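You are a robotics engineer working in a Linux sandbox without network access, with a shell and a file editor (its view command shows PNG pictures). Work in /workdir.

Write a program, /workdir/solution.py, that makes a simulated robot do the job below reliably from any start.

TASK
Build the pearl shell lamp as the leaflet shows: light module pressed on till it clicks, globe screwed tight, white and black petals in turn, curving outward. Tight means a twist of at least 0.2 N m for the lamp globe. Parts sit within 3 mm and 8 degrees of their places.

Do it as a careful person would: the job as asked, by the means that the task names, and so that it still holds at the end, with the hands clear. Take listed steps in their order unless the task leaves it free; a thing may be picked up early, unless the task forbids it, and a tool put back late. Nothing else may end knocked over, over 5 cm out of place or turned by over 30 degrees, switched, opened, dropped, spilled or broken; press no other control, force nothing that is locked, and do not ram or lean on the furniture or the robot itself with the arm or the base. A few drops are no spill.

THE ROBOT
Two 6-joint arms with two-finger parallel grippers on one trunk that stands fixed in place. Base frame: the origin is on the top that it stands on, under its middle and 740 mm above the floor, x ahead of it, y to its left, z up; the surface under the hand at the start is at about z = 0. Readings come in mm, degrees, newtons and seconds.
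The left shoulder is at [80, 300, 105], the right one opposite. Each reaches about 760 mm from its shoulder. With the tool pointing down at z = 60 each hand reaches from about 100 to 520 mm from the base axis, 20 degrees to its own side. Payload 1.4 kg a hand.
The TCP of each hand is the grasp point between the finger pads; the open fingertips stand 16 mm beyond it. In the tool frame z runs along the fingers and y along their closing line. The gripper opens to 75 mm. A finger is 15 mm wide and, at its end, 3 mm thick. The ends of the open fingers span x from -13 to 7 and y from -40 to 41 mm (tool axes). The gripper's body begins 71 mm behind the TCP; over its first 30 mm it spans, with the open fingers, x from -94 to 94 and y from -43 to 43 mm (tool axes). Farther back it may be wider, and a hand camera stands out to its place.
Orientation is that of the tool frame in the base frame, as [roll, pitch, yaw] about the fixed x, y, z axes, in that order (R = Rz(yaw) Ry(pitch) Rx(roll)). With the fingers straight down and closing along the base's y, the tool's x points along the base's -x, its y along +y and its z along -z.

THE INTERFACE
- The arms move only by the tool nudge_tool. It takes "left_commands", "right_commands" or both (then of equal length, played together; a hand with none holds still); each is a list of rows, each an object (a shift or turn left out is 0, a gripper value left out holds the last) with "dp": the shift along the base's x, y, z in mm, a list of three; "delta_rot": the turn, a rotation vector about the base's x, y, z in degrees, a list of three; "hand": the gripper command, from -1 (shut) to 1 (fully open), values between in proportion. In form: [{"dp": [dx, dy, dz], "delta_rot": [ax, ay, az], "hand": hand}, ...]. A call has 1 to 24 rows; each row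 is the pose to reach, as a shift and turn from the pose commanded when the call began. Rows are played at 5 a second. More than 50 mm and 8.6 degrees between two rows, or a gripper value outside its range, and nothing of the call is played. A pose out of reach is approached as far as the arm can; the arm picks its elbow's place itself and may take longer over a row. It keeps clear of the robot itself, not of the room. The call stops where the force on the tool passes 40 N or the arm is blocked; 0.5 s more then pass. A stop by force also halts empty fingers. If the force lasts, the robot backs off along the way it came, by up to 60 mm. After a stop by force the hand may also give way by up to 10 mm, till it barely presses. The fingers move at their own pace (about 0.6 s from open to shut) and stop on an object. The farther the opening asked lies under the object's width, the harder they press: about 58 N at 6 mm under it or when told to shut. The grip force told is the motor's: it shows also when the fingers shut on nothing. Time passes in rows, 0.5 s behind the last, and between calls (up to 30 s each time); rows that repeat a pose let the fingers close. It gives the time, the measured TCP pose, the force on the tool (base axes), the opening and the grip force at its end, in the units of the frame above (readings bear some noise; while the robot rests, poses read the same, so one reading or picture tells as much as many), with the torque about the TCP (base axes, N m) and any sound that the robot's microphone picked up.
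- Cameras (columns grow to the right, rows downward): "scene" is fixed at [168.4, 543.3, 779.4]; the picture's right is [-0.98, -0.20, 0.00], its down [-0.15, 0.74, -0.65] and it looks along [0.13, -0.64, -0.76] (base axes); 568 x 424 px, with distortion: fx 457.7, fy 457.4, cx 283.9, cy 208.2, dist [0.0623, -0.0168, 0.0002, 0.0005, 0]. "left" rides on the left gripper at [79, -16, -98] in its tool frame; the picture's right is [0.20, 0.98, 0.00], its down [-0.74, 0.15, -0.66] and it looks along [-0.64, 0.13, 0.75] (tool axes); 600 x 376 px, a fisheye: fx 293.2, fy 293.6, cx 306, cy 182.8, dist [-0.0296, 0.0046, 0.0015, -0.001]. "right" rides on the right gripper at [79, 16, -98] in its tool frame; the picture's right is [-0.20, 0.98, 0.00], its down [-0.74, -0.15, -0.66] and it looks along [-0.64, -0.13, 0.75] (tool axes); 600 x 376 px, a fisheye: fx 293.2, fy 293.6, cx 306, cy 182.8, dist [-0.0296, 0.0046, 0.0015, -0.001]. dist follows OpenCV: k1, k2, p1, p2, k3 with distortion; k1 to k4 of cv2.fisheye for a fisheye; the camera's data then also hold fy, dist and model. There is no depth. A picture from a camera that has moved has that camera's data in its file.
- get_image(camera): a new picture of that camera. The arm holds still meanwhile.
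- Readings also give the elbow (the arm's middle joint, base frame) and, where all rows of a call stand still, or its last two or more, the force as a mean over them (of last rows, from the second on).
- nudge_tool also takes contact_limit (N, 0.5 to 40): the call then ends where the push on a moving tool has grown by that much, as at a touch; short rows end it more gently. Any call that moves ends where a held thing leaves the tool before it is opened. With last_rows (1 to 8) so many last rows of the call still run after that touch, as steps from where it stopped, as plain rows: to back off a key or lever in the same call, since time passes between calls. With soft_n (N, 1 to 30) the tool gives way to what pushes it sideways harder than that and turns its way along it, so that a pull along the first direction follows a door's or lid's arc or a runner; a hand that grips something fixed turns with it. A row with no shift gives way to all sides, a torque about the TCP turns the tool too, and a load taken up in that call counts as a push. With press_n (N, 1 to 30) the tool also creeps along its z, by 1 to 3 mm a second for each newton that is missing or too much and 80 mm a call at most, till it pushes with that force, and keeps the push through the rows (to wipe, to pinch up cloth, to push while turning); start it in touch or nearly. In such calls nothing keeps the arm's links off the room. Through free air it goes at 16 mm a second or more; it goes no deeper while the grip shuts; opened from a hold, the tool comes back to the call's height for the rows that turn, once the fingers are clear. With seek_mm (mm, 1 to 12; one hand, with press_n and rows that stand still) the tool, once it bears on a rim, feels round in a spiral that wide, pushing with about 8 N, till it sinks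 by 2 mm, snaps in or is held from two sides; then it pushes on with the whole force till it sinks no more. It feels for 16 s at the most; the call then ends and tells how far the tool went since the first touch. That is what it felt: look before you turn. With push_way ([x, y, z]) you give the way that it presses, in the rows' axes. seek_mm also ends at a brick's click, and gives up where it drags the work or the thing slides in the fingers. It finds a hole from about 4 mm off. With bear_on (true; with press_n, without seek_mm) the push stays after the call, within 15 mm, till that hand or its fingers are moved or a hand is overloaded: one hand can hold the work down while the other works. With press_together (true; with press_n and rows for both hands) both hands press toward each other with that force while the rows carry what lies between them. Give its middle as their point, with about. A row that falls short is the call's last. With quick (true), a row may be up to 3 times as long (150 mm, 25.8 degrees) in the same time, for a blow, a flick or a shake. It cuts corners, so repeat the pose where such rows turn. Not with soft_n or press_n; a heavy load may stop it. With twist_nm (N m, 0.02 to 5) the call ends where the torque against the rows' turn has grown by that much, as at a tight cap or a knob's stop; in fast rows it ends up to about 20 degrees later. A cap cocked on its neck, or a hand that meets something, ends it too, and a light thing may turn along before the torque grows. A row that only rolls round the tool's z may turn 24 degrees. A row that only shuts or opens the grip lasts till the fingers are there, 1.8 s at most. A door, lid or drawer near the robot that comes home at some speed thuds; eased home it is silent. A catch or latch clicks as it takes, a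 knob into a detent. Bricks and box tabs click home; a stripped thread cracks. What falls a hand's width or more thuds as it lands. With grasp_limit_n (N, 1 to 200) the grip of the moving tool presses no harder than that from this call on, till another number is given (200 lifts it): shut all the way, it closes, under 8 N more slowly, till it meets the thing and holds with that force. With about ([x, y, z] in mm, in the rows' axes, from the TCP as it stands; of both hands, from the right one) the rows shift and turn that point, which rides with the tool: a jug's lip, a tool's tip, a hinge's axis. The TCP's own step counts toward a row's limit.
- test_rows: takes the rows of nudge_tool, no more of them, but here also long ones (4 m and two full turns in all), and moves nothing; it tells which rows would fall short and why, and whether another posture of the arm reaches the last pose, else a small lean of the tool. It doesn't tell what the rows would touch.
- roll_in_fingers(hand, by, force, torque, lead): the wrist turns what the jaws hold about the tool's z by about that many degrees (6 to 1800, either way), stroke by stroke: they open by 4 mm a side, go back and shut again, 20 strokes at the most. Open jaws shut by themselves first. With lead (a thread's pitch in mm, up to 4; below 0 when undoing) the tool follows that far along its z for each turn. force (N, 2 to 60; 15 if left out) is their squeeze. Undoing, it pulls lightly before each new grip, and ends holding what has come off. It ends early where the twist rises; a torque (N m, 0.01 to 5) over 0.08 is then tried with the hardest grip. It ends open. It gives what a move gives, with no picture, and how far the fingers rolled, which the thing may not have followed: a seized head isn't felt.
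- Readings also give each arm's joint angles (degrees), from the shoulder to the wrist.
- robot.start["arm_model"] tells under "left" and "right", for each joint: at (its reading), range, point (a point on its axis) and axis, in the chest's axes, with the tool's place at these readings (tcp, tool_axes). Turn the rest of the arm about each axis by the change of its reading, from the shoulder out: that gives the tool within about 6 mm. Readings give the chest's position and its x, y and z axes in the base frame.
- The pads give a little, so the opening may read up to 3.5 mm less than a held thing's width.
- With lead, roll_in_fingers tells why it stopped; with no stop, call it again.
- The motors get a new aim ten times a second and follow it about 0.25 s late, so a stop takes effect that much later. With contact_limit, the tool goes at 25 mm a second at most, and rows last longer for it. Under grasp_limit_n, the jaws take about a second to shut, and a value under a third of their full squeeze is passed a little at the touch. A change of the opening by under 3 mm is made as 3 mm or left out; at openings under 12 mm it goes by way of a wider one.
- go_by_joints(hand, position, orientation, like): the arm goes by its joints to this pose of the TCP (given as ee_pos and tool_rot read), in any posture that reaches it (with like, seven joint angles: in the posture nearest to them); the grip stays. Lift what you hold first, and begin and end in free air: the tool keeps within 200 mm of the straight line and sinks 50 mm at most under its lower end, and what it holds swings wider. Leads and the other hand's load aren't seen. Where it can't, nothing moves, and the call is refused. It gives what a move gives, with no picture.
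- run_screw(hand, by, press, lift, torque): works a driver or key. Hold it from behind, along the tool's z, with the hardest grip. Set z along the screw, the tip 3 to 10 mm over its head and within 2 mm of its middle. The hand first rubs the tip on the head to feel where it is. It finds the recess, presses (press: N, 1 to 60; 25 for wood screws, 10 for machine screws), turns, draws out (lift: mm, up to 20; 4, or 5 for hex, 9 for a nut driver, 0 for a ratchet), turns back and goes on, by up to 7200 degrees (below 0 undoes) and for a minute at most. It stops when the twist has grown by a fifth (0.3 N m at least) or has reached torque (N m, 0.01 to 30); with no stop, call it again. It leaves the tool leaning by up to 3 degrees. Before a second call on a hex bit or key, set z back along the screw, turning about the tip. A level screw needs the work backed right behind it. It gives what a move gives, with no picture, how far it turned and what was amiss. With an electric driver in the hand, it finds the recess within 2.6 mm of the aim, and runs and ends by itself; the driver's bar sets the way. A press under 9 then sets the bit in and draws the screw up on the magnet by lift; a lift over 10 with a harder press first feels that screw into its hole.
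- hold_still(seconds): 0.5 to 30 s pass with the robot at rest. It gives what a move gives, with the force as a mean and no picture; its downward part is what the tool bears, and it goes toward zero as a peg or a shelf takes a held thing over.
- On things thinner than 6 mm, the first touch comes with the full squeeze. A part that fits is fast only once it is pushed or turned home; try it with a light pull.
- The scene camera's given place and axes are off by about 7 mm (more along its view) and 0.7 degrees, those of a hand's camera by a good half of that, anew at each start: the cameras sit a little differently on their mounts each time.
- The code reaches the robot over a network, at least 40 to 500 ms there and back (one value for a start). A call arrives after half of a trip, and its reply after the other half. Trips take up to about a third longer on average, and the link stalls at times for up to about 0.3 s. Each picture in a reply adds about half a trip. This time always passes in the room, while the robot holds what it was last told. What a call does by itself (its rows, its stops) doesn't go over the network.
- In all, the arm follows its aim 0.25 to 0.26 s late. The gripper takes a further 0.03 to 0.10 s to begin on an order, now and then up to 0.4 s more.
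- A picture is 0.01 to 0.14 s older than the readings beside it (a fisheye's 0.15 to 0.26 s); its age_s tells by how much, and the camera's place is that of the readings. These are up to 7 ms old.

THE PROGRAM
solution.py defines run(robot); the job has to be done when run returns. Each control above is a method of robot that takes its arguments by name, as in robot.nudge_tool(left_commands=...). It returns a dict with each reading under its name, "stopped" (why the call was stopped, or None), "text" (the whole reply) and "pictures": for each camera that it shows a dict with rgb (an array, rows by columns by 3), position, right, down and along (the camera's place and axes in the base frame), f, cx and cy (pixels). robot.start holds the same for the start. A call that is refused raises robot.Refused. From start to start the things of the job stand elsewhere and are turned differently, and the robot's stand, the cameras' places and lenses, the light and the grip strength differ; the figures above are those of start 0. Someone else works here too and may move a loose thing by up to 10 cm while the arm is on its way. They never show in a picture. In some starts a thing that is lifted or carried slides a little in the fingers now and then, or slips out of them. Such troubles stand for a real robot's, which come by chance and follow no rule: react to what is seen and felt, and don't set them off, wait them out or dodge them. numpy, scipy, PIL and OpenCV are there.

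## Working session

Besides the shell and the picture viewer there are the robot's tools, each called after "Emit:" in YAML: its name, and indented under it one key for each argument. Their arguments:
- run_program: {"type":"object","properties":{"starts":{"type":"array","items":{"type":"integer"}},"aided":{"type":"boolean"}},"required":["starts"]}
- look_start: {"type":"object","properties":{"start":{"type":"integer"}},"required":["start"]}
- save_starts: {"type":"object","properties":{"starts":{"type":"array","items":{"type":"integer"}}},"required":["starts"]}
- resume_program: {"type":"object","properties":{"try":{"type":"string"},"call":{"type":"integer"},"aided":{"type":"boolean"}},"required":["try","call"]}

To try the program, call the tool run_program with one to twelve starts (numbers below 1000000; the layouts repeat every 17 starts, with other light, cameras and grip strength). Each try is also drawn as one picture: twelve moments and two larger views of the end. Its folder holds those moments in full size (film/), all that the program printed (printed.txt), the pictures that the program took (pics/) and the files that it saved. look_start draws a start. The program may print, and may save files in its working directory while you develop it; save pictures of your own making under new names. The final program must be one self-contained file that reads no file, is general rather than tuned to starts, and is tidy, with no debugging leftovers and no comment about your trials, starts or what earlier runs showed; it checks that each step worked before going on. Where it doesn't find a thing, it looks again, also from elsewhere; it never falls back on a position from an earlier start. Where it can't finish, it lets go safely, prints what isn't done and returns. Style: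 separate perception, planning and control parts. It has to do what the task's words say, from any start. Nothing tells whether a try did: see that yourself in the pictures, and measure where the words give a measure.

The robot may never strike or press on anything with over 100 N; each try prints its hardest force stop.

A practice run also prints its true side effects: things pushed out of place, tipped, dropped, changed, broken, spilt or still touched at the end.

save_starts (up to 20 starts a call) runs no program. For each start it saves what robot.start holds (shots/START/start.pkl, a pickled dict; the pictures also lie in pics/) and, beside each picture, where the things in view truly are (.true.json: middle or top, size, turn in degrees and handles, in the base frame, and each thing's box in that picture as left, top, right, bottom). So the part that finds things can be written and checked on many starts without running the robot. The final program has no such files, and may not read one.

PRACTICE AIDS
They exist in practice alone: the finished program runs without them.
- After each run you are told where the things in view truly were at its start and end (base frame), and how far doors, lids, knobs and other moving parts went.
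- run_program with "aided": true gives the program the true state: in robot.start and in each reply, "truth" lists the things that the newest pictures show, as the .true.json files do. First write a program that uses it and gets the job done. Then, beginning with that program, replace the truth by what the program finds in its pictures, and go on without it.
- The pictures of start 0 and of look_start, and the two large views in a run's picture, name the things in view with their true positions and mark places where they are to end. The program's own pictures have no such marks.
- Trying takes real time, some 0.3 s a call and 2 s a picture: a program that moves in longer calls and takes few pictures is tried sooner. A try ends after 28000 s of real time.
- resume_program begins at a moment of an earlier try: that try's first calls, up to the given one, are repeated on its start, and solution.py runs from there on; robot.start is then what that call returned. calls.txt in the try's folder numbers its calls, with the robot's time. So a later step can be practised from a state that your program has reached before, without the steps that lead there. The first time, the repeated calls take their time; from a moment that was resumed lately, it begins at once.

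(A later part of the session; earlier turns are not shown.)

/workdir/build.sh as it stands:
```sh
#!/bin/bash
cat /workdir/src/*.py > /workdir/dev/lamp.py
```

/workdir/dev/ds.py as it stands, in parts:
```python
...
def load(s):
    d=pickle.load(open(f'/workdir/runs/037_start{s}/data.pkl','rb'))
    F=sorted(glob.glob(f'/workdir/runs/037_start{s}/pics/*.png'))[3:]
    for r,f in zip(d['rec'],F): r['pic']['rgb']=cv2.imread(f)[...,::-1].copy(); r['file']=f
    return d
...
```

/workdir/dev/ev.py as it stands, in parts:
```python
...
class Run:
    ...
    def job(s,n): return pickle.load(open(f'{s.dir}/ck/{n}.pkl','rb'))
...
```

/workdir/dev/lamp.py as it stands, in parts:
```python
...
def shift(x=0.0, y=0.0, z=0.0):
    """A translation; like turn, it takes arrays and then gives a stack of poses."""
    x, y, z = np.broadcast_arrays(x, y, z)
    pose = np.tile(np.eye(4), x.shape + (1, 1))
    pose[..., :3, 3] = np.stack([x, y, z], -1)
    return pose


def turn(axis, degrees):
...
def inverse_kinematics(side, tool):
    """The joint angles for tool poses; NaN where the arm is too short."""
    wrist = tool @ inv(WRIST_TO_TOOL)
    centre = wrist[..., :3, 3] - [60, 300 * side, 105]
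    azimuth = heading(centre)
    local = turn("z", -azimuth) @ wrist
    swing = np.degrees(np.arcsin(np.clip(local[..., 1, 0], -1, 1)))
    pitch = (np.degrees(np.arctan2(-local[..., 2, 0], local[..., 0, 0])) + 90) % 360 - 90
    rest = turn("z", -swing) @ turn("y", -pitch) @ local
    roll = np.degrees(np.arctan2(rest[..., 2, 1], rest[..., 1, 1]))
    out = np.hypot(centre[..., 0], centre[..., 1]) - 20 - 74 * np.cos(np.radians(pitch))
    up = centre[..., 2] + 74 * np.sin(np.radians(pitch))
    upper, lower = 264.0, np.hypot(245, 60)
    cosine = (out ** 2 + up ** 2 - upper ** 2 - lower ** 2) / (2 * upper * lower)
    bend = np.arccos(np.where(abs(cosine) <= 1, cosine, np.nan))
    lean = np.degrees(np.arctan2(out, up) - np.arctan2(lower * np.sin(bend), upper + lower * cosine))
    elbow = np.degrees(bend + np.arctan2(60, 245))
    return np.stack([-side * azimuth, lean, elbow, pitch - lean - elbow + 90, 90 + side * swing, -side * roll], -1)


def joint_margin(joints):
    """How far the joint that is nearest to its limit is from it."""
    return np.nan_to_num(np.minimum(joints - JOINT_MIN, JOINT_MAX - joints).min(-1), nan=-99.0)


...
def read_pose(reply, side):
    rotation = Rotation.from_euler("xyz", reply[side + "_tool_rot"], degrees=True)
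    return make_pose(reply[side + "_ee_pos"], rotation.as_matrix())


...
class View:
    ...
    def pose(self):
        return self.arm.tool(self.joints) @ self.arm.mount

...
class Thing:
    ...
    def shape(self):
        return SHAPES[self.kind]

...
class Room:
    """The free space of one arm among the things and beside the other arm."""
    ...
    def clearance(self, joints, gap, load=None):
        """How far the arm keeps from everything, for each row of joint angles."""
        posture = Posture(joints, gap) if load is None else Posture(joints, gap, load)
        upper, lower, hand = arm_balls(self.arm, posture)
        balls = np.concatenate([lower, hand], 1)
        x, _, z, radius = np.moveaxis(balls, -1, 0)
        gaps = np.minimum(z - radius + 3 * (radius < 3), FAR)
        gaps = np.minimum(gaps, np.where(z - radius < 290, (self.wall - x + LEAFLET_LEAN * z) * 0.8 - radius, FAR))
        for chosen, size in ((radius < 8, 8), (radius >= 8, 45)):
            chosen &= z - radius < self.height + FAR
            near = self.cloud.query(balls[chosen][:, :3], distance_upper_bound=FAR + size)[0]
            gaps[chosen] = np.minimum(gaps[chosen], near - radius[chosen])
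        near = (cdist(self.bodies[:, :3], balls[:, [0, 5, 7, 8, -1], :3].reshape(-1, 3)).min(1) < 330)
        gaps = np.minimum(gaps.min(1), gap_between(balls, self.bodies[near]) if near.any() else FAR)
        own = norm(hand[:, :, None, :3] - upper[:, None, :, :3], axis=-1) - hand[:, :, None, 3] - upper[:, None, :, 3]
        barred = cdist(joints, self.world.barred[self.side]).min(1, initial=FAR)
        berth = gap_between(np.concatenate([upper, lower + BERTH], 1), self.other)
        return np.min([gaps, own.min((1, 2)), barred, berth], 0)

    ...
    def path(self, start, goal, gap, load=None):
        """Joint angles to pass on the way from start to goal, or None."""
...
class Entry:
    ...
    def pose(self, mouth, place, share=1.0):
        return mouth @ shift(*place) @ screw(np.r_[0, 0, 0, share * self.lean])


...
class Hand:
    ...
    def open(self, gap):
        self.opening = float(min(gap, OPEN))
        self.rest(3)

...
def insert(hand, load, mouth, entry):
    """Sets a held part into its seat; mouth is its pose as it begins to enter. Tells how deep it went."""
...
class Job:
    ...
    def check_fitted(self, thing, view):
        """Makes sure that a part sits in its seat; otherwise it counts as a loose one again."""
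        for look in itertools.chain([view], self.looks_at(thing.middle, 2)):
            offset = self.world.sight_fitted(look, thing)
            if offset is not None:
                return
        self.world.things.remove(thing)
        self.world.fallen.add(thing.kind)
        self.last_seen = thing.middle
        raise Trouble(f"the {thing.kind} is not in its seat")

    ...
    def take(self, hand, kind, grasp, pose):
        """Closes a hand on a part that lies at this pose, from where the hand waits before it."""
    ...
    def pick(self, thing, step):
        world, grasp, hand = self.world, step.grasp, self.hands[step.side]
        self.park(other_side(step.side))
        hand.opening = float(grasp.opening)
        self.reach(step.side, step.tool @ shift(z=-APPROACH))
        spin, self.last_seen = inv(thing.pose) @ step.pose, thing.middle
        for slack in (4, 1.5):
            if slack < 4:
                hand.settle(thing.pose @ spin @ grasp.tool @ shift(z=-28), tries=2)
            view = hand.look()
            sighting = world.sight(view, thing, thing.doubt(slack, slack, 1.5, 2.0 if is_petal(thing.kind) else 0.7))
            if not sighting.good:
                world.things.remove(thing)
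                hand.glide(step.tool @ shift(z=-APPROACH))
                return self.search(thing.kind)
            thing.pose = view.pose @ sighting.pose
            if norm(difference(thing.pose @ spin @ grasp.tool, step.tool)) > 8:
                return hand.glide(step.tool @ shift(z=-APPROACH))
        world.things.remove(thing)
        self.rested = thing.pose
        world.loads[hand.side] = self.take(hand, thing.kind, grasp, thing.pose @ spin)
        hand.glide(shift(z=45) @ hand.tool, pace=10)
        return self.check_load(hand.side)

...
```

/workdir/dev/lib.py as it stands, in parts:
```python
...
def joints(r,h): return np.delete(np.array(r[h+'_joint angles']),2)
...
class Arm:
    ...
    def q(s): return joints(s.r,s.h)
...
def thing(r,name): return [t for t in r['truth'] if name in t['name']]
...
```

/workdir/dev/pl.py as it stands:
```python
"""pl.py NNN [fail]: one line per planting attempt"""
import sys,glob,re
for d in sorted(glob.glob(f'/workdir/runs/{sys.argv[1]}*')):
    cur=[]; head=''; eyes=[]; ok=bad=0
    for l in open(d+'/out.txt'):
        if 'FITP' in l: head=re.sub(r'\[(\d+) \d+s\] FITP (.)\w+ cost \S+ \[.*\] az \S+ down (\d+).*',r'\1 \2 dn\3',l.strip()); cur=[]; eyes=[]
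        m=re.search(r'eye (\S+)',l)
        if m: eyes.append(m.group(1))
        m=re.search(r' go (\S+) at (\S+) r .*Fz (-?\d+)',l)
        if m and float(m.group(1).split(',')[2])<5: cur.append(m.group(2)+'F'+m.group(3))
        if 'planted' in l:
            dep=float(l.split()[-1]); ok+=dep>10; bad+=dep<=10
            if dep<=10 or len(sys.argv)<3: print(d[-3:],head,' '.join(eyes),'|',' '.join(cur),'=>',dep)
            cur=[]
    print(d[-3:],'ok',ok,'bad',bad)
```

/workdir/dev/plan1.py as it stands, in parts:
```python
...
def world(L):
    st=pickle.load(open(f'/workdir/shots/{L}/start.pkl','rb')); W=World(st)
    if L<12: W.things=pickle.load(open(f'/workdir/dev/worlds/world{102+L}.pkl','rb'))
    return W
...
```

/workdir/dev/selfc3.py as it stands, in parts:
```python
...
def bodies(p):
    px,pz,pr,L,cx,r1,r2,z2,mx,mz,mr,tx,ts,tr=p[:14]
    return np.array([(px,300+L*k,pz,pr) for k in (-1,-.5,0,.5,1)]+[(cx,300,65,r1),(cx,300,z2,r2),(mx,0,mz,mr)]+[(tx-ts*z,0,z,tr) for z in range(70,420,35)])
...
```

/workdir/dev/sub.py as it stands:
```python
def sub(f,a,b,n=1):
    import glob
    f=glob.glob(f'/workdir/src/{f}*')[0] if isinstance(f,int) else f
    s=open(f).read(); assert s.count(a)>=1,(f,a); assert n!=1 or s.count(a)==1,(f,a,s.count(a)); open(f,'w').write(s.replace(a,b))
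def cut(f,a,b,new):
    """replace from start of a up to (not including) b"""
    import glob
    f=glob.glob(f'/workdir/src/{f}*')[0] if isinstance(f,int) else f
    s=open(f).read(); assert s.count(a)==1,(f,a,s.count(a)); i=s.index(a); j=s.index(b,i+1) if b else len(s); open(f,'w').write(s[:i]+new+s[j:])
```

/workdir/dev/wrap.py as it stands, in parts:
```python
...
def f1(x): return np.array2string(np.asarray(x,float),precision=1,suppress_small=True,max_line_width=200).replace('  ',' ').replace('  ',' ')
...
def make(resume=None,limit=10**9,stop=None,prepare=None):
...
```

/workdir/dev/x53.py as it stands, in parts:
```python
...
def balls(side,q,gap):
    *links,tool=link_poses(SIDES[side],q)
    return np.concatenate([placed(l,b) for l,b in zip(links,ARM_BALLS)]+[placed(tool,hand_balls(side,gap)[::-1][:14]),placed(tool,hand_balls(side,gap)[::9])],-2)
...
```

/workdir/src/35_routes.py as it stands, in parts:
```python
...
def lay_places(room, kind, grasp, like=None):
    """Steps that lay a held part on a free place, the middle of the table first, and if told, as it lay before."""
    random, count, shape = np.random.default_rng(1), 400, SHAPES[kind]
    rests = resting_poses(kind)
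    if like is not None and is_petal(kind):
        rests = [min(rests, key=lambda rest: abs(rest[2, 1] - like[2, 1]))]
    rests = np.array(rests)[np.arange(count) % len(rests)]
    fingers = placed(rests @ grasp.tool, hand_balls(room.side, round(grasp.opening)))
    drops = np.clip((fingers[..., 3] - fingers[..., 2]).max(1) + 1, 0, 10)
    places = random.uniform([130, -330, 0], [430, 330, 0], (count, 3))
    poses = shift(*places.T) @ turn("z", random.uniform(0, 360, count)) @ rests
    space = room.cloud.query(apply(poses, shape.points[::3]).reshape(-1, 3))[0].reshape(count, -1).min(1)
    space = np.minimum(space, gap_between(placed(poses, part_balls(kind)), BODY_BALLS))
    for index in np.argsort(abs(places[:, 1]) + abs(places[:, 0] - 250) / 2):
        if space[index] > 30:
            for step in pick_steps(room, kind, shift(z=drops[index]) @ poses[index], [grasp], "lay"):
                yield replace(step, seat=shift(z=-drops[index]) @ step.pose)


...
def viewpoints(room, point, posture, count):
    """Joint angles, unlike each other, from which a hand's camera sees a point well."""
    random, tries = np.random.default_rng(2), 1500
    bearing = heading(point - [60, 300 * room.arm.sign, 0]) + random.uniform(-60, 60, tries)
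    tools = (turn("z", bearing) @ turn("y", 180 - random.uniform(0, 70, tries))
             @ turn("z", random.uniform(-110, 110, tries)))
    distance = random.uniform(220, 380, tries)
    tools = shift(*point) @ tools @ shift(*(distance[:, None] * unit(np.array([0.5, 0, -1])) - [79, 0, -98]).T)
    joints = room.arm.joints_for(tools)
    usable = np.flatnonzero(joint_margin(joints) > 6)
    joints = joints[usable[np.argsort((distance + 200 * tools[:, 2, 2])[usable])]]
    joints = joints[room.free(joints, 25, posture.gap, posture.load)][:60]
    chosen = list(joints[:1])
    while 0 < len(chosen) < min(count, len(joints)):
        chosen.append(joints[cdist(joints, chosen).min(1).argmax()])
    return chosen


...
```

```bash
cd /workdir && grep -E "PICK|FIT|LAY|PASS|search|found|survey|Trying|planted|gap|heard" runs/055_start220/out.txt | sed -E 's/truth \[[^]]*\] //' | awk '/^\[[0-9]+ /{n=substr($1,2)+0} n>=405 && n<745' | cut -c1-150 | head -48
```

```text
[418 770s]   planted 12.4
[422 775s] PICK white petal right cost 11.9 w 15.0 open 34.0 gc 1.9 at [453.8 112.1 10.6] down 49.6
[433 798s]   gap 15.6 slip [ -0.7 -2.3 1.4 -10.4 0. 6. ]
Trying again: the right arm stopped: stopped in row 7 (right hand): the held thing left the tool; the commanded pose is now the measured one.
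[436 803s] search white petal [471.6 140.9 58.2]
[447 822s]   found [451.5 123.6 9. ] ev 2.95 tilt 108 err [ 0.5 0.8 -1.3] dtilt 0.2
[447 822s] PICK white petal right cost 13.4 w 15.0 open 34.0 gc 2.9 at [451.5 123.6 9. ] down 47.5
[458 846s]   gap 15.3 slip [ 0.4 -2. -0.7 -10. 0.1 -17.3]
[460 849s] LAY right cost 17.9 [183.2 -98.1 14. ]
[467 866s] PICK white petal right cost 7.3 w 15.0 open 34.0 gc 0.0 at [ 177.3 -148.6 11.2] down 19.
[477 884s]   gap 15.6 slip [-0.3 -0. 1. 0. 0. 0. ]
[479 886s] PASS cost 5.8 [341.3 -57.2 146.8]
[491 910s]   gap 3.6 slip [-1. -0. -0.8 0. -0.2 -0. ]
[496 918s] FITP left cost 1.7 [179.1 103.3 26. ] az 104 down 27.7
   [502] heard thud
Trying again: the left arm stopped: stopped in row 7 (left hand): the held thing left the tool; the commanded pose is now the measured one.
[504 936s] search white petal [280. 247. 201.9]
[559 1025s]   found [197.7 105. 38.3] ev 2.79 tilt 83 err [ 2.6 -0.1 -0.3] dtilt -0.4
[559 1025s] PICK white petal right cost 14.0 w 41.5 open 60.5 gc 5.5 at [197.7 105. 38.3] down 17.8
[570 1052s]   gap 41.1 slip [ 1. -0. 0.8 -0. 0.6 0. ]
[572 1055s] PASS cost 6.3 [298.8 -36.5 133.4]
   [574] heard thud
Trying again: the right arm stopped: stopped in row 16 (right hand): the held thing left the tool; the commanded pose is now the measured one.
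[576 1067s] search white petal [304.2 17.3 277.2]
[592 1098s]   found [459.3 202.7 0.6] ev 2.20 tilt 75 err [ 0.3 -0.1 -1.1] dtilt -1.5
[592 1098s] PICK white petal left cost 26.1 w 28.0 open 47.0 gc 3.6 at [459.3 202.7 0.6] down 1.9
Trying again: the left hand has missed the white petal.
[603 1118s] search white petal [459.3 202.7 0.6]
[612 1131s]   found [459.4 184.5 0. ] ev 2.82 tilt 75 err [ 0.4 -0.3 -1.6] dtilt -1.7
[612 1131s] PICK white petal left cost 27.0 w 28.0 open 47.0 gc 4.5 at [459.4 184.5 0. ] down 13.7
Trying again: the left hand has missed the white petal.
[623 1151s] search white petal [459.4 184.5 0. ]
[632 1164s]   found [462. 167.6 0.1] ev 2.81 tilt 75 err [-0. -0.3 -1.5] dtilt -1.7
[632 1164s] PICK white petal left cost 27.5 w 28.0 open 47.0 gc 5.1 at [462. 167.6 0.1] down 13.8
Trying again: the left hand has missed the white petal.
[644 1187s] search white petal [462. 167.6 0.1]
[653 1198s]   found [464.9 149.3 0.2] ev 2.77 tilt 75 err [-0.1 -0.5 -1.5] dtilt -1.7
[653 1198s] PICK white petal left cost 27.9 w 41.5 open 60.5 gc 4.9 at [464.9 149.3 0.2] down 25.7
[661 1213s]   gap 41.1 slip [ 1.8 -0. -1.4 -0. 0.1 0. ]
[663 1215s] LAY left cost 22.5 [342.6 113.1 2.5]
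[672 1239s] PICK white petal right cost 11.7 w 15.0 open 34.0 gc 2.1 at [385.7 140.3 2.7] down 16.
[683 1266s]   gap 15.3 slip [ 1.3 -0. -1.2 0. -0. 0. ]
[685 1268s] PASS cost 5.5 [336.7 97. 128.5]
[697 1290s]   gap 3.6 slip [-1.7 0. -0. -0. -0. 0. ]
[702 1300s] FITP left cost 1.3 [179.1 103.3 26. ] az 104 down 24.8
Trying again: the lamp had to be looked for.
[722 1337s] FITP left cost 1.4 [178. 100.7 26. ] az 105 down 24.4
```

```bash
cd /workdir && sed -n '1,24p;66,91p;135,149p' src/35_routes.py; grep -h -A12 "PICK.*w 28.0" runs/05[1-5]*/out.txt | grep -E "PICK|gap|missed" | awk '/PICK/{p=/w 28.0/} p' | sed -E 's/.*(PICK ..... petal|gap [0-9.]*|missed).*/\1/' | tr '\n' ' '
```

```text
# ---- grasps and routes ----

APPROACH = 65.0  # how far before a grasp the hand stops to look
HOVER = 14.0  # how far above its seat's mouth a part is held for the last look
STANDOFF = 22.0  # the same for a petal, at which the other hand looks
PAD = shift(1, 0, -8)  # from the middle of the pads to the tool
PINCH_SLOPE = 25.0
SIDE_LEAN = np.array([0.35, 0.87, 0])  # the share of its lean that a petal keeps while it hops along its slot
PETAL_HOLDS = [  # where a petal can be taken edge to edge, its width there, and how much that is disliked
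    (shift(z=7), 15.0, 0), (shift(0, 0.4, 25) @ turn("x", -3), 28.0, 3), (shift(0, 8, 62) @ turn("x", -21), 41.5, 4)]
ROUND_PARTS = {  # the width, the opening to take it with, and the heights at which the pads may hold it
    "battery": (27.0, 46, (33.0, 9.0)), "module": (35.5, 54, (15.0, 7.0)), "globe": (56.5, OPEN, (47.0, 31.0))}
FINGERTIP = shift(0, 0, -16)
MODULE_TOP = 87.0
SOCKET_HOLD, GLOBE_HOLD = 57.0, 93.0  # the heights at which the base and the globe are turned
GLOBE_LOOSE, GLOBE_TIGHT = 53.0, 44.0  # the height of the globe's foot before and after it is screwed down
STROKE_STEP, STROKE_MOST = 6.0, 144.0
LAY_COST = 12.0
SEATS = {  # the height of each round part's foot where it begins to enter and where it is let go, and its lean
    "battery": (SOCKET_TOP, BASE_TOP, 12.0), "module": (80.0, SOCKET_TOP, -10.0), "globe": (86.0, 58.0, -6.0)}



@lru_cache(maxsize=None)
def edge_grasps():
    """Grasps across a petal's tab, or else its blade, from either face, leaning along it and, if need be, askew."""
    grasps = []
    for (place, width, worse), face, flip, lean, (depth, low), (roll, askew), (room, tight) in itertools.product(
            PETAL_HOLDS, (1, -1), (0, 180), range(-45, 61, 15), ((6.5, 0), (4, 0.4), (2.2, 1.5), (1.2, 3)),
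            ((0, 0), (12, 0), (-12, 0), (0, 20), (0, -20), (24, 0), (-24, 0)), ((19, 0), (10, 0.7))):
        if worse and (askew or abs(roll) > 12) or not worse and depth < 2:
            continue
        square = turn("z", -90 * face) @ turn("y", 90) @ turn("z", 180) @ turn("y", lean) @ turn("z", flip)
        square = square @ shift(z=depth - 16)
        cost = worse + abs(lean) / 60 + low + (roll / 12) ** 2 + abs(askew) / 10 + tight + flip / 300
        grasps.append(Grasp(place @ turn("z", roll) @ turn("y", askew) @ square, width + room, width, cost,
                            place @ square))
    return grasps


@lru_cache(maxsize=None)
def pinch_grasps():
    """Grasps on both faces of a petal's blade, from its tip and swung to either side."""
    along = shift(0, 12.4, 72) @ turn("x", 180 - PINCH_SLOPE)
    return [Grasp(along @ turn("y", swing) @ turn("z", flip) @ PAD, 36, 3.8, (swing / 40) ** 2)
            for swing in range(-75, 76, 15) for flip in (0, 180)]




def pick_steps(room, kind, pose, grasps=None, action="pick"):
    """The ways in which one hand can take a part that lies at this pose, or lay it there."""
    if grasps is None:
        grasps = edge_grasps() if is_petal(kind) else round_grasps(kind)
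    poses = pose @ part_turns(kind)
    tools, openings = tools_for(poses, grasps), np.tile([grasp.opening for grasp in grasps], len(poses))
    costs = np.full(len(tools), np.inf)
    down = (tools[:, 2, 2] < -0.3) & (abs(tools[:, 2, 1]) < 0.6)
    costs[down] = room.costs([(station[down], openings[down]) for station in (
        tools, tools @ shift(z=-12), tools @ shift(z=-30), tools @ shift(z=-APPROACH), shift(z=45) @ tools)])
    return best_steps(action, room.side, grasps, poses, costs + 1.5 * (1 + tools[:, 2, 2]) + abs(tools[:, 2, 1]))


PICK black petal gap 26.4 PICK black petal PICK black petal gap 28.1 PICK black petal missed PICK white petal missed PICK white petal missed PICK white petal missed 
```

```bash
cd /workdir && python3 - <<'E'
import sys; sys.path.insert(0,'dev')
from sub import *
sub(10,'''    bend = np.arccos(np.where(abs(cosine) <= 1, cosine, np.nan))
''','''    cosine = np.where(abs(cosine) < 1.02, np.clip(cosine, -1, 1), np.nan)
    bend = np.arccos(cosine)
''')
sub(30,'''        balls = np.concatenate([lower, hand], 1)
        x, _, z''','''        balls = np.concatenate([upper, lower, hand], 1)
        x, _, z''')
sub(30,'''        near = (cdist(self.bodies[:, :3], balls[:, [0, 5, 7, 8, -1], :3].reshape(-1, 3)).min(1) < 330)
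''','''        balls = balls[:, upper.shape[1]:]
        near = cdist(self.bodies[:, :3], balls[:, [0, 5, 7, 8, -1], :3].reshape(-1, 3)).min(1) < 330
''')
sub(35,"usable = np.flatnonzero(joint_margin(joints) > 6)\n    joints = joints[usable[np.argsort((distance","usable = np.flatnonzero((joint_margin(joints) > 6) & (joints[:, 2] > 35))\n    joints = joints[usable[np.argsort((distance")
sub(35,'''    (shift(z=7), 15.0, 0), (shift(0, 0.4, 25) @ turn("x", -3), 28.0, 3), (shift(0, 8, 62) @ turn("x", -21), 41.5, 4)]''','''    (shift(z=7), 15.0, 0), (shift(0, 8, 62) @ turn("x", -21), 41.5, 4), (shift(0, 0.4, 25) @ turn("x", -3), 28.0, 7)]''')
sub(35,"random.uniform([130, -330, 0], [430, 330, 0]","random.uniform([130, -290, 0], [430, 290, 0]")
sub(50,'''        world.things.remove(thing)
        self.rested = thing.pose
        world.loads[hand.side] = self.take(hand, thing.kind, grasp, thing.pose @ spin)
''','''        self.rested = thing.pose
        world.loads[hand.side] = self.take(hand, thing.kind, grasp, thing.pose @ spin)
        world.things.remove(thing)
''')
E
./build.sh; grep -n "PETAL_HOLDS\|inverse_kinematics" src/*.py | cut -c1-140; sed -n '188,297p' src/35_routes.py; python3 - <<'E'
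import sys; sys.path.insert(0,'/workdir/dev')
from ev import *
R=Run('055_start215'); j=R.job(696); W=j.world
for n in (725,749):
    r=R.log[n][2]; q=inverse_kinematics(1,read_pose(r,'left')); print(n,f1(q),Room(W,'left',W.things).clearance(q[None],75,None))
E
```

```text
src/10_geometry.py:117:def inverse_kinematics(side, tool):
src/20_vision.py:100:        self.start_joints = inverse_kinematics(self.sign, read_pose(start, side))
src/20_vision.py:130:        joints = inverse_kinematics(self.sign, inv(self.origin) @ tool)
src/20_vision.py:140:        self.joints = inverse_kinematics(arm.sign, picture_pose(picture) @ inv(arm.told_mount))
src/35_routes.py:11:PETAL_HOLDS = [  # where a petal can be taken edge to edge, its width there, and how much that is disliked
src/35_routes.py:72:            PETAL_HOLDS, (1, -1), (0, 180), range(-45, 61, 15), ((6.5, 0), (4, 0.4), (2.2, 1.5), (1.2, 3)),
src/40_control.py:33:        self.joints = inverse_kinematics(self.arm.sign, read_pose(reply, self.side))
src/40_control.py:92:        rows = inverse_kinematics(self.arm.sign, stepped(start, shares[:, None] * step))
class Planner:
    """Chooses the next step that brings a part nearer to one of its seats."""

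    def __init__(self, world, kind, seats):
        self.world, self.kind, self.seats = world, kind, seats
        self.rooms = {side: Room(world, side, world.things) for side in SIDES}
        self.fits = {side: sorted((step for seat, extra in seats for step in self.priced(side, seat, extra)),
                                  key=lambda step: step.cost) for side in SIDES}

    def priced(self, side, seat, extra, grasps=None):
        steps = fit_steps(self.rooms[side], self.kind, seat, grasps)
        for step in steps:
            step.cost += extra
        return steps

    def from_table(self, pose, rooms=None, may_lay=True):
        """The best way to pick up a part; its cost includes all that has to follow."""
        picks = [step for room in (rooms or self.rooms).values() for step in pick_steps(room, self.kind, pose)]
        ranked = []
        for pick in picks:
            direct = [fit.cost for fit in self.fits[pick.side] if fit.grasp is pick.grasp]
            passed = [fit.cost + 4 for fit in self.fits[other_side(pick.side)][:1]]
            ranked.append((pick.cost + min(direct + passed + [20]), len(ranked), pick))
        best = None
        for hope, _, pick in sorted(ranked)[:40 if may_lay else 3]:
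            if best is not None and hope > best.cost - 0.7:
                break
            onward = self.from_hand(pick.side, pick.grasp, pick.pose if may_lay else None, quick=True)
            if onward is not None and (best is None or pick.cost + onward.cost < best.cost):
                best = Step("pick", pick.side, pick.grasp, pick.pose, pick.cost + onward.cost)
        return best

    def from_hand(self, side, grasp, lay_like=None, quick=False):
        """The best next step for a part in a hand; it may be laid down if a resting pose is given."""
        steps = []
        if not is_petal(self.kind) or grasp.width < 10:
            steps += [step for seat, extra in self.seats for step in self.priced(side, seat, extra, [grasp])]
        if not any(step.cost < 8 for step in steps):
            steps += self.passes(side, grasp, [(fit.cost, fit.grasp) for fit in self.fits[other_side(side)][:12]])
        if not any(step.cost < 20 for step in steps):
            if grasp.width < 10:
                steps += self.passes_back(side, grasp)
            elif lay_like is not None and any(self.fits.values()):
                steps += [Step("lay", side, grasp, None, 20)] if quick else self.lay_steps(side, grasp, lay_like)
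        return min(steps, key=lambda step: step.cost, default=None)

    def passes_back(self, side, grasp):
        """The hand-over after which the other hand holds a pinched petal by its tab again."""
        return self.passes(side, grasp, [(16 + hold.cost, hold) for hold in edge_grasps() if hold.cost < 0.7])

    def passes(self, side, grasp, wishes):
        """The best hand-over to one of these grasps of the other hand, each given with its cost."""
        options = []
        for cost, wish in wishes:
            for spin in turn("z", np.zeros(1) if is_petal(self.kind) else np.array([90.0, 270.0])):
                taking = Grasp(spin @ wish.tool, wish.opening, wish.width)
                gap = hands_apart(side, grasp, taking)
                if gap > 5:
                    options.append((cost + 2 + 10 / gap, len(options), taking))
        best = None
        for cost, _, taking in sorted(options)[:6]:
            if best is None or cost < best.cost - 2:
                pose, strain = self.meeting(side, grasp, taking)
                if pose is not None and (best is None or cost + strain < best.cost):
                    best = Step("pass", other_side(side), taking, pose, cost + strain)
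        return [best] if best else []

    def meeting(self, side, grasp, taking):
        """A pose of the part in the air at which both hands can hold it, and how strained that is."""
        random, count = np.random.default_rng(0), 2500
        sign, other = SIDES[side], other_side(side)
        tools = (turn("z", -sign * random.uniform(0, 130, count)) @ turn("y", random.uniform(85, 180, count))
                 @ turn("z", random.uniform(0, 360, count)))
        poses = tools @ inv(grasp.tool)
        poses[:, :3, 3] = random.uniform([200, -130, 120], [400, 130, 280], (count, 3))
        stations = {hand: [poses @ hold.tool @ shift(z=-back) for back in (0, APPROACH + 10)]
                    for hand, hold in ((side, grasp), (other, taking))}
        joints = {hand: [self.world.arms[hand].joints_for(tools) for tools in stations[hand]] for hand in stations}
        margin = np.min([joint_margin(q) for hand in joints for q in joints[hand]], 0)
        gaze = sum(np.maximum((stations[hand][0] @ self.world.arms[hand].mount)[:, 2, :3] @ [0, -0.45, 1] + 0.7, 0)
                   for hand in stations)
        wary = sum(self.rooms[hand].wariness(joints[hand][0]) for hand in joints)
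        hope = 20 / np.maximum(margin - 4, 0.1) + gaze + wary + poses[:, 2, 3] / 300
        for index in np.argsort(hope)[:25]:
            if margin[index] < 8:
                continue
            bodies, clear = [], True
            for hand, hold in ((side, grasp), (other, taking)):
                ends = np.array([q[index] for q in joints[hand]])
                load = placed(inv(hold.tool), part_balls(self.kind))
                clear = clear and self.rooms[hand].clearance(ends, hold.opening, load).min() > 25
                bodies.append(arm_balls(self.world.arms[hand], Posture(ends[0], hold.opening)))
            if clear and all(gap_between(np.r_[upper, lower + BERTH], np.concatenate(other)) > 5
                             for (upper, lower, _), other in (bodies, bodies[::-1])):
                return poses[index], hope[index]
        return None, np.inf

    def lay_steps(self, side, grasp, like):
        """The free places at which to lay a part so that it can be taken on from there."""
        options = []
        for lay in itertools.islice(lay_places(self.rooms[side], self.kind, grasp, like), 40):
            things = self.world.things + [Thing(self.kind, lay.seat)]
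            onward = self.from_table(lay.seat, {hand: Room(self.world, hand, things) for hand in SIDES}, False)
            if onward is not None:
                options.append(replace(lay, cost=8 + lay.cost + onward.cost))
            if len(options) >= 4:
                break
        return options


725 [69.2 65.6 20.7 40. 88.4 45.3] [-3.22]
749 [50.2 70.1 24.1 32.2 41.3 44.4] [-0.2]
```

```bash
cd /workdir && cat > solution.py <<'E'
import sys,os; sys.path.insert(0,'/workdir/dev'); import wrap
run=wrap.make(limit=1300)
E
cat > dev/tr.sh <<'E'
#!/bin/bash
# tr.sh NNN: the troubles of each start
for d in /workdir/runs/$1*; do echo "== ${d##*start} L$(( ${d##*start} % 17 ))"; awk '/^\[[0-9]+ /{n=substr($1,2)} /^ +\[[0-9]+\] heard (thud|pop|crack)/{print $0} /Trying|BUG/{print n, $0}' $d/out.txt | sed -E 's/Trying again: //; s/out of reach, approached as far as the arm can: row [0-9]+ \(row [0-9]+: //; s/stopped: stopped in row [0-9]+ \((left|right) hand\)//; s/; the commanded pose.*//' | cut -c1-120 | head -${2:-12}; done
E
chmod +x dev/tr.sh
```

```text
(no output)
```

Emit:
run_program:
  starts: [222,224,225,226,227,230,232,233,234,236]
  aided: true

```text
start 222: the program ran to its end; ended at 1459 s after 775 calls; force stops 0; side effects: none; picture: runs/056_start222/film.png
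truly, at the start (base frame, mm): lamp base middle [391.0, 34.0, 31.0], turned 66.0 degrees; lamp battery middle [220.0, 117.0, 20.0], turned 58.0 degrees; white shell petal middle [269.0, 226.0, 10.0], turned 16.0 degrees; white shell petal middle [462.0, 335.0, 10.0], turned -58.0 degrees; white shell petal middle [501.0, 446.0, 10.0], turned 68.0 degrees; black shell petal middle [468.0, -419.0, 10.0], turned 88.0 degrees; black shell petal middle [284.0, -151.0, 10.0], turned 49.0 degrees; black shell petal middle [166.0, -182.0, 10.0], turned -102.0 degrees; light module middle [510.0, -221.0, 12.0], turned -123.0 degrees; lamp globe middle [105.0, 77.0, 29.0], turned -58.0 degrees; polished half shell middle [670.0, -350.0, 6.0], turned -90.0 degrees; leaflet middle [644.0, 93.0, 133.0], turned -85.0 degrees; polished half shell middle [610.0, -500.0, 6.0], turned -20.0 degrees
truly, at the end (base frame, mm): lamp base middle [391.0, 34.0, 31.0], turned 66.0 degrees; white shell petal middle [422.0, 103.0, 74.0], turned -24.0 degrees; white shell petal middle [435.0, -27.0, 74.0], turned -144.0 degrees; white shell petal middle [316.0, 27.0, 74.0], turned 96.0 degrees; black shell petal middle [347.0, 96.0, 74.0], turned 36.0 degrees; black shell petal middle [360.0, -34.0, 74.0], turned 156.0 degrees; black shell petal middle [466.0, 42.0, 74.0], turned -84.0 degrees; lamp globe middle [391.0, 34.0, 83.0], turned -107.0 degrees
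1 troubles; The lamp is built. | [775 1458s] END cpu 100

start 224: the program ran to its end; ended at 2566 s after 1346 calls; force stops 0; side effects: petal black1 is still touched; picture: runs/056_start224/film.png
truly, at the start (base frame, mm): lamp base middle [376.0, -18.0, 31.0], turned 4.0 degrees; lamp battery middle [275.0, 309.0, 20.0], turned -56.0 degrees; white shell petal middle [173.0, 113.0, 10.0], turned 23.0 degrees; white shell petal middle [325.0, 158.0, 10.0], turned 136.0 degrees; white shell petal middle [448.0, 161.0, 10.0], turned -171.0 degrees; black shell petal middle [547.0, -194.0, 10.0], turned -87.0 degrees; black shell petal middle [208.0, -101.0, 10.0], turned -85.0 degrees; black shell petal middle [93.0, -99.0, 10.0], turned 96.0 degrees; light module middle [565.0, -113.0, 12.0], turned -103.0 degrees; lamp globe middle [241.0, -251.0, 29.0], turned -159.0 degrees; leaflet middle [634.0, 198.0, 133.0], turned -83.0 degrees; polished half shell middle [670.0, -350.0, 6.0], turned -90.0 degrees; polished half shell middle [610.0, -500.0, 6.0], turned -20.0 degrees
truly, at the end (base frame, mm): lamp base middle [247.0, 120.0, 31.0], turned 52.0 degrees; white shell petal middle [217.0, 191.0, 74.0], turned 22.0 degrees; white shell petal middle [201.0, 60.0, 74.0], turned 142.0 degrees; white shell petal middle [289.0, 111.0, 86.0], turned -106.0 degrees; black shell petal middle [227.0, 171.0, 110.0], turned 24.0 degrees; black shell petal middle [276.0, 51.0, 74.0], turned -158.0 degrees; black shell petal middle [294.0, 180.0, 74.0], turned -38.0 degrees; lamp globe middle [247.0, 120.0, 83.0], turned -63.0 degrees; leaflet middle [634.0, 198.0, 133.0], turned -83.0 degrees
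14 troubles; [1346 2566s] stopped by harness | [1346 2566s] END cpu 131

start 225: the program ran to its end; ended at 757 s after 391 calls; force stops 0; side effects: none; picture: runs/056_start225/film.png
truly, at the start (base frame, mm): lamp base middle [219.0, 35.0, 31.0], turned -147.0 degrees; lamp battery middle [149.0, -132.0, 20.0], turned -44.0 degrees; white shell petal middle [410.0, 43.0, 10.0], turned -35.0 degrees; white shell petal middle [449.0, 167.0, 10.0], turned 162.0 degrees; white shell petal middle [246.0, 231.0, 10.0], turned -136.0 degrees; black shell petal middle [169.0, -312.0, 10.0], turned 80.0 degrees; black shell petal middle [501.0, -415.0, 10.0], turned 6.0 degrees; black shell petal middle [414.0, -318.0, 16.0], turned -97.0 degrees; light module middle [427.0, -249.0, 12.0], turned -85.0 degrees; lamp globe middle [416.0, -69.0, 29.0], turned 8.0 degrees; leaflet middle [616.0, -19.0, 133.0], turned -89.0 degrees; polished half shell middle [670.0, -500.0, 6.0], turned -90.0 degrees; polished half shell middle [610.0, -650.0, 6.0], turned -20.0 degrees
truly, at the end (base frame, mm): lamp base middle [219.0, 35.0, 31.0], turned -147.0 degrees; white shell petal middle [215.0, 110.0, 74.0], turned 3.0 degrees; white shell petal middle [156.0, -6.0, 74.0], turned 123.0 degrees; white shell petal middle [246.0, 231.0, 10.0], turned -136.0 degrees; black shell petal middle [169.0, -312.0, 10.0], turned 80.0 degrees; black shell petal middle [501.0, -415.0, 10.0], turned 6.0 degrees; black shell petal middle [414.0, -318.0, 16.0], turned -97.0 degrees; lamp globe middle [219.0, 35.0, 83.0], turned -167.0 degrees
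24 troubles; Not done: fitting white petal 3, fitting black petal 1, fitting black petal 2, fitting black petal 3 | [391 756s] END cpu 71

start 226: the program ran to its end; ended at 1751 s after 1004 calls; force stops 0; side effects: none; picture: runs/056_start226/film.png
truly, at the start (base frame, mm): lamp base middle [395.0, 28.0, 31.0], turned 164.0 degrees; lamp battery middle [205.0, -175.0, 20.0], turned 8.0 degrees; white shell petal middle [110.0, 117.0, 10.0], turned 10.0 degrees; white shell petal middle [449.0, 348.0, 10.0], turned 13.0 degrees; white shell petal middle [267.0, 262.0, 10.0], turned -133.0 degrees; black shell petal middle [115.0, -77.0, 10.0], turned -102.0 degrees; black shell petal middle [216.0, -21.0, 10.0], turned -32.0 degrees; black shell petal middle [494.0, -252.0, 10.0], turned 79.0 degrees; light module middle [139.0, 56.0, 12.0], turned 95.0 degrees; lamp globe middle [318.0, -346.0, 29.0], turned -73.0 degrees; polished half shell middle [670.0, -350.0, 6.0], turned -90.0 degrees; leaflet middle [664.0, 128.0, 133.0], turned -90.0 degrees; polished half shell middle [610.0, -500.0, 6.0], turned -20.0 degrees
truly, at the end (base frame, mm): lamp base middle [403.0, 26.0, 31.0], turned 159.0 degrees; white shell petal middle [392.0, 100.0, 74.0], turned 9.0 degrees; white shell petal middle [344.0, -21.0, 74.0], turned 129.0 degrees; white shell petal middle [473.0, -2.0, 74.0], turned -111.0 degrees; black shell petal middle [414.0, -49.0, 74.0], turned -171.0 degrees; black shell petal middle [333.0, 53.0, 74.0], turned 69.0 degrees; black shell petal middle [462.0, 72.0, 74.0], turned -51.0 degrees; lamp globe middle [403.0, 26.0, 83.0], turned -177.0 degrees
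8 troubles; The lamp is built. | [1004 1751s] END cpu 138

start 227: the program ran to its end; ended at 1396 s after 778 calls; force stops 0; side effects: none; picture: runs/056_start227/film.png
truly, at the start (base frame, mm): lamp base middle [417.0, 17.0, 31.0], turned -11.0 degrees; lamp battery middle [496.0, 235.0, 20.0], turned -177.0 degrees; white shell petal middle [272.0, 51.0, 10.0], turned 145.0 degrees; white shell petal middle [280.0, 396.0, 10.0], turned 78.0 degrees; white shell petal middle [115.0, -17.0, 10.0], turned -120.0 degrees; black shell petal middle [351.0, -267.0, 16.0], turned 96.0 degrees; black shell petal middle [313.0, -446.0, 10.0], turned 14.0 degrees; black shell petal middle [296.0, -278.0, 10.0], turned -48.0 degrees; light module middle [72.0, -132.0, 12.0], turned 130.0 degrees; lamp globe middle [231.0, -76.0, 29.0], turned 98.0 degrees; leaflet middle [650.0, 80.0, 133.0], turned -95.0 degrees; polished half shell middle [670.0, -450.0, 6.0], turned -90.0 degrees; polished half shell middle [610.0, -600.0, 6.0], turned -20.0 degrees
truly, at the end (base frame, mm): lamp base middle [417.0, 17.0, 31.0], turned -11.0 degrees; white shell petal middle [368.0, -40.0, 74.0], turned 139.0 degrees; white shell petal middle [491.0, 3.0, 74.0], turned -101.0 degrees; white shell petal middle [393.0, 88.0, 74.0], turned 19.0 degrees; black shell petal middle [343.0, 32.0, 74.0], turned 79.0 degrees; black shell petal middle [467.0, 74.0, 74.0], turned -41.0 degrees; black shell petal middle [442.0, -54.0, 74.0], turned -161.0 degrees; lamp globe middle [417.0, 17.0, 83.0], turned -137.0 degrees
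1 troubles; The lamp is built. | [778 1396s] END cpu 98

start 230: the program ran to its end; ended at 1342 s after 794 calls; force stops 0; side effects: none; picture: runs/056_start230/film.png
truly, at the start (base frame, mm): lamp base middle [379.0, 136.0, 31.0], turned 166.0 degrees; lamp battery middle [180.0, -17.0, 20.0], turned -173.0 degrees; white shell petal middle [297.0, 377.0, 10.0], turned -23.0 degrees; white shell petal middle [405.0, 559.0, 10.0], turned 109.0 degrees; white shell petal middle [164.0, 97.0, 10.0], turned 79.0 degrees; black shell petal middle [298.0, -55.0, 2.0], turned 157.0 degrees; black shell petal middle [366.0, -303.0, 10.0], turned -91.0 degrees; black shell petal middle [473.0, -88.0, 10.0], turned -4.0 degrees; light module middle [466.0, 316.0, 12.0], turned -121.0 degrees; lamp globe middle [238.0, -136.0, 29.0], turned 158.0 degrees; leaflet middle [636.0, 368.0, 133.0], turned -83.0 degrees; polished half shell middle [610.0, -400.0, 6.0], turned -20.0 degrees; polished half shell middle [670.0, -250.0, 6.0], turned -90.0 degrees
truly, at the end (base frame, mm): lamp base middle [379.0, 136.0, 31.0], turned 166.0 degrees; white shell petal middle [306.0, 154.0, 74.0], turned 76.0 degrees; white shell petal middle [401.0, 64.0, 74.0], turned -164.0 degrees; white shell petal middle [431.0, 191.0, 74.0], turned -44.0 degrees; black shell petal middle [452.0, 118.0, 74.0], turned -104.0 degrees; black shell petal middle [327.0, 81.0, 74.0], turned 136.0 degrees; black shell petal middle [358.0, 208.0, 74.0], turned 16.0 degrees; lamp globe middle [379.0, 136.0, 83.0], turned -120.0 degrees
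2 troubles; The lamp is built. | [794 1342s] END cpu 108

start 232: the program ran to its end; ended at 1604 s after 743 calls; force stops 0; side effects: none; picture: runs/056_start232/film.png
truly, at the start (base frame, mm): lamp base middle [190.0, 104.0, 31.0], turned 73.0 degrees; lamp battery middle [287.0, 531.0, 20.0], turned -104.0 degrees; white shell petal middle [247.0, 336.0, 10.0], turned 151.0 degrees; white shell petal middle [144.0, 367.0, 10.0], turned 174.0 degrees; white shell petal middle [386.0, 194.0, 10.0], turned 12.0 degrees; black shell petal middle [223.0, -112.0, 10.0], turned -176.0 degrees; black shell petal middle [428.0, -178.0, 10.0], turned -13.0 degrees; black shell petal middle [312.0, -147.0, 10.0], turned 43.0 degrees; light module middle [427.0, 304.0, 12.0], turned 167.0 degrees; lamp globe middle [491.0, 52.0, 29.0], turned -3.0 degrees; leaflet middle [610.0, 394.0, 133.0], turned -102.0 degrees; polished half shell middle [610.0, -300.0, 6.0], turned -20.0 degrees; polished half shell middle [670.0, -150.0, 6.0], turned -90.0 degrees
truly, at the end (base frame, mm): lamp base middle [190.0, 104.0, 31.0], turned 73.0 degrees; white shell petal middle [264.0, 120.0, 74.0], turned -77.0 degrees; black shell petal middle [242.0, 49.0, 74.0], turned -137.0 degrees; black shell petal middle [213.0, 176.0, 74.0], turned -17.0 degrees; black shell petal middle [117.0, 88.0, 74.0], turned 103.0 degrees; lamp globe middle [190.0, 104.0, 83.0], turned -157.0 degrees; leaflet middle [610.0, 394.0, 133.0], turned -102.0 degrees
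3 troubles; The lamp is built. | [743 1604s] END cpu 93

start 233: the program ran to its end; ended at 1458 s after 887 calls; force stops 0; side effects: none; picture: runs/056_start233/film.png
truly, at the start (base frame, mm): lamp base middle [356.0, -13.0, 31.0], turned -98.0 degrees; lamp battery middle [102.0, -37.0, 20.0], turned -146.0 degrees; white shell petal middle [173.0, 154.0, 10.0], turned -19.0 degrees; white shell petal middle [310.0, 109.0, 10.0], turned 108.0 degrees; white shell petal middle [250.0, 195.0, 10.0], turned -109.0 degrees; black shell petal middle [185.0, 1.0, 10.0], turned -147.0 degrees; black shell petal middle [253.0, -302.0, 10.0], turned 46.0 degrees; black shell petal middle [285.0, -196.0, 10.0], turned 85.0 degrees; light module middle [470.0, -200.0, 12.0], turned -144.0 degrees; lamp globe middle [179.0, -152.0, 29.0], turned -74.0 degrees; leaflet middle [602.0, 113.0, 133.0], turned -94.0 degrees; polished half shell middle [670.0, -400.0, 6.0], turned -90.0 degrees; polished half shell middle [610.0, -550.0, 6.0], turned -20.0 degrees
truly, at the end (base frame, mm): lamp base middle [356.0, -13.0, 31.0], turned -98.0 degrees; white shell petal middle [367.0, 61.0, 74.0], turned -8.0 degrees; white shell petal middle [416.0, -59.0, 74.0], turned -128.0 degrees; white shell petal middle [286.0, -42.0, 74.0], turned 112.0 degrees; black shell petal middle [345.0, -88.0, 74.0], turned 172.0 degrees; black shell petal middle [297.0, 33.0, 74.0], turned 52.0 degrees; black shell petal middle [426.0, 15.0, 74.0], turned -68.0 degrees; lamp globe middle [356.0, -13.0, 83.0], turned -167.0 degrees
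4 troubles; The lamp is built. | [887 1458s] END cpu 109

start 234: the program ran to its end; ended at 1329 s after 841 calls; force stops 0; side effects: none; picture: runs/056_start234/film.png
truly, at the start (base frame, mm): lamp base middle [305.0, 54.0, 31.0], turned 174.0 degrees; lamp battery middle [284.0, 215.0, 20.0], turned 153.0 degrees; white shell petal middle [224.0, 383.0, 10.0], turned -22.0 degrees; white shell petal middle [424.0, 452.0, 10.0], turned -48.0 degrees; white shell petal middle [402.0, 309.0, 10.0], turned 171.0 degrees; black shell petal middle [461.0, -212.0, 10.0], turned 29.0 degrees; black shell petal middle [319.0, -314.0, 10.0], turned -163.0 degrees; black shell petal middle [317.0, -126.0, 10.0], turned -12.0 degrees; light module middle [199.0, -139.0, 12.0], turned 4.0 degrees; lamp globe middle [127.0, 92.0, 29.0], turned 127.0 degrees; leaflet middle [632.0, 174.0, 133.0], turned -86.0 degrees; polished half shell middle [670.0, -350.0, 6.0], turned -90.0 degrees; polished half shell middle [610.0, -500.0, 6.0], turned -20.0 degrees
truly, at the end (base frame, mm): lamp base middle [309.0, 55.0, 31.0], turned 171.0 degrees; white shell petal middle [262.0, -3.0, 74.0], turned 141.0 degrees; white shell petal middle [384.0, 44.0, 74.0], turned -99.0 degrees; white shell petal middle [282.0, 125.0, 74.0], turned 21.0 degrees; black shell petal middle [337.0, -15.0, 74.0], turned -159.0 degrees; black shell petal middle [357.0, 114.0, 74.0], turned -39.0 degrees; black shell petal middle [235.0, 67.0, 74.0], turned 81.0 degrees; lamp globe middle [309.0, 55.0, 83.0], turned -39.0 degrees
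3 troubles; The lamp is built. | [841 1329s] END cpu 89

start 236: the program ran to its end; ended at 1313 s after 726 calls; force stops 0; side effects: none; picture: runs/056_start236/film.png
truly, at the start (base frame, mm): lamp base middle [328.0, -21.0, 31.0], turned -74.0 degrees; lamp battery middle [201.0, 203.0, 20.0], turned -63.0 degrees; white shell petal middle [394.0, 201.0, 10.0], turned -18.0 degrees; white shell petal middle [244.0, 135.0, 15.0], turned 81.0 degrees; white shell petal middle [144.0, 60.0, 10.0], turned 154.0 degrees; black shell petal middle [377.0, -399.0, 10.0], turned -145.0 degrees; black shell petal middle [76.0, -157.0, 10.0], turned 75.0 degrees; black shell petal middle [188.0, -248.0, 10.0], turned -161.0 degrees; light module middle [309.0, 129.0, 12.0], turned -8.0 degrees; lamp globe middle [497.0, -184.0, 29.0], turned 79.0 degrees; leaflet middle [588.0, 151.0, 133.0], turned -95.0 degrees; polished half shell middle [620.0, -400.0, 6.0], turned -90.0 degrees; polished half shell middle [560.0, -550.0, 6.0], turned -20.0 degrees
truly, at the end (base frame, mm): lamp base middle [328.0, -21.0, 31.0], turned -74.0 degrees; white shell petal middle [401.0, -39.0, 74.0], turned -104.0 degrees; white shell petal middle [307.0, 52.0, 74.0], turned 16.0 degrees; white shell petal middle [276.0, -75.0, 74.0], turned 136.0 degrees; black shell petal middle [255.0, -3.0, 74.0], turned 76.0 degrees; black shell petal middle [381.0, 34.0, 74.0], turned -44.0 degrees; black shell petal middle [349.0, -93.0, 74.0], turned -164.0 degrees; lamp globe middle [328.0, -21.0, 83.0], turned -129.0 degrees; polished half shell middle [560.0, -550.0, 6.0], turned -20.0 degrees
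1 troubles; The lamp is built. | [726 1313s] END cpu 111
```

```bash
cd /workdir; dev/tr.sh 056 14 | uniq -f1 | cut -c1-110; python3 dev/pl.py 056 fail | grep -c "=>"; python3 dev/pl.py 056 fail | grep " ok " | tr '\n' ';'
```

```text
== 222 L1
420 the white petal has not gone in well.
== 224 L3
553 the right arm stopped: the arm would meet the robot's body.
642 the left hand has missed the black petal.
673 the black petal has swung in the fingers.
691 the left hand has missed the black petal.
702 the black petal has swung in the fingers.
790 the lamp had to be looked for.
877 the black petal has not gone in well.
== 225 L4
388 no way to take the white petal.
== 226 L5
242 the left arm : the held thing left the tool
304 the right arm stopped: the arm would meet the robot's body.
663 the black petal has not gone in well.
741 the left arm : the held thing left the tool
887 the left arm can't reach its goal.
== 227 L6
659 the right arm : the held thing left the tool
== 230 L9
398 the left hand has missed the white petal.
434 the left arm : the held thing left the tool
== 232 L11
72 the battery has not gone in well.
== 233 L12
152 the globe has not gone in well.
491 the white petal has not gone in well.
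599 the left arm stopped: the arm would meet the other arm.
765 the black petal has not gone in well.
== 234 L13
364 the left hand has missed the white petal.
426 the right arm stopped: the arm would meet the other arm.
753 the lamp had to be looked for.
== 236 L15
445 the right arm : the held thing left the tool
26
222 ok 6 bad 2;224 ok 5 bad 12;225 ok 2 bad 0;226 ok 6 bad 3;227 ok 6 bad 1;230 ok 6 bad 1;232 ok 6 bad 0;233 ok 6 bad 4;234 ok 6 bad 3;236 ok 6 bad 0;
```

```bash
cd /workdir && cat > dev/bm.py <<'E'
"""bm.py NNN: when the base truly moved"""
import sys,glob,pickle
sys.path.insert(0,'/workdir/dev')
from wrap import *
for d in sorted(glob.glob(f'/workdir/runs/{sys.argv[1]}*')):
    last=None; out=[]
    for n,a,k,r in pickle.load(open(d+'/log.pkl','rb'))['log']:
        for t in r.get('truth') or []:
            if t['name']=='lamp base':
                p=np.r_[t['centre'][:2],t['yaw']]
                if last is not None and norm(p-last)>2.5: out.append(f"{m}-{n}:{','.join('%.0f'%v for v in p-last)}")
                if last is None or norm(p-last)>2.5: last=p
                m=n
    if out: print(d[-3:],' '.join(out)[:600])
E
python3 dev/bm.py 056; python3 dev/bm.py 055
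```

```text
224 632-633:-126,131,48 1015-1016:-1,3,0 1222-1223:-1,3,0
226 891-892:8,-2,-5
234 430-431:4,1,-3
204 43-44:47,-21,0
206 49-50:5,1,-11
```

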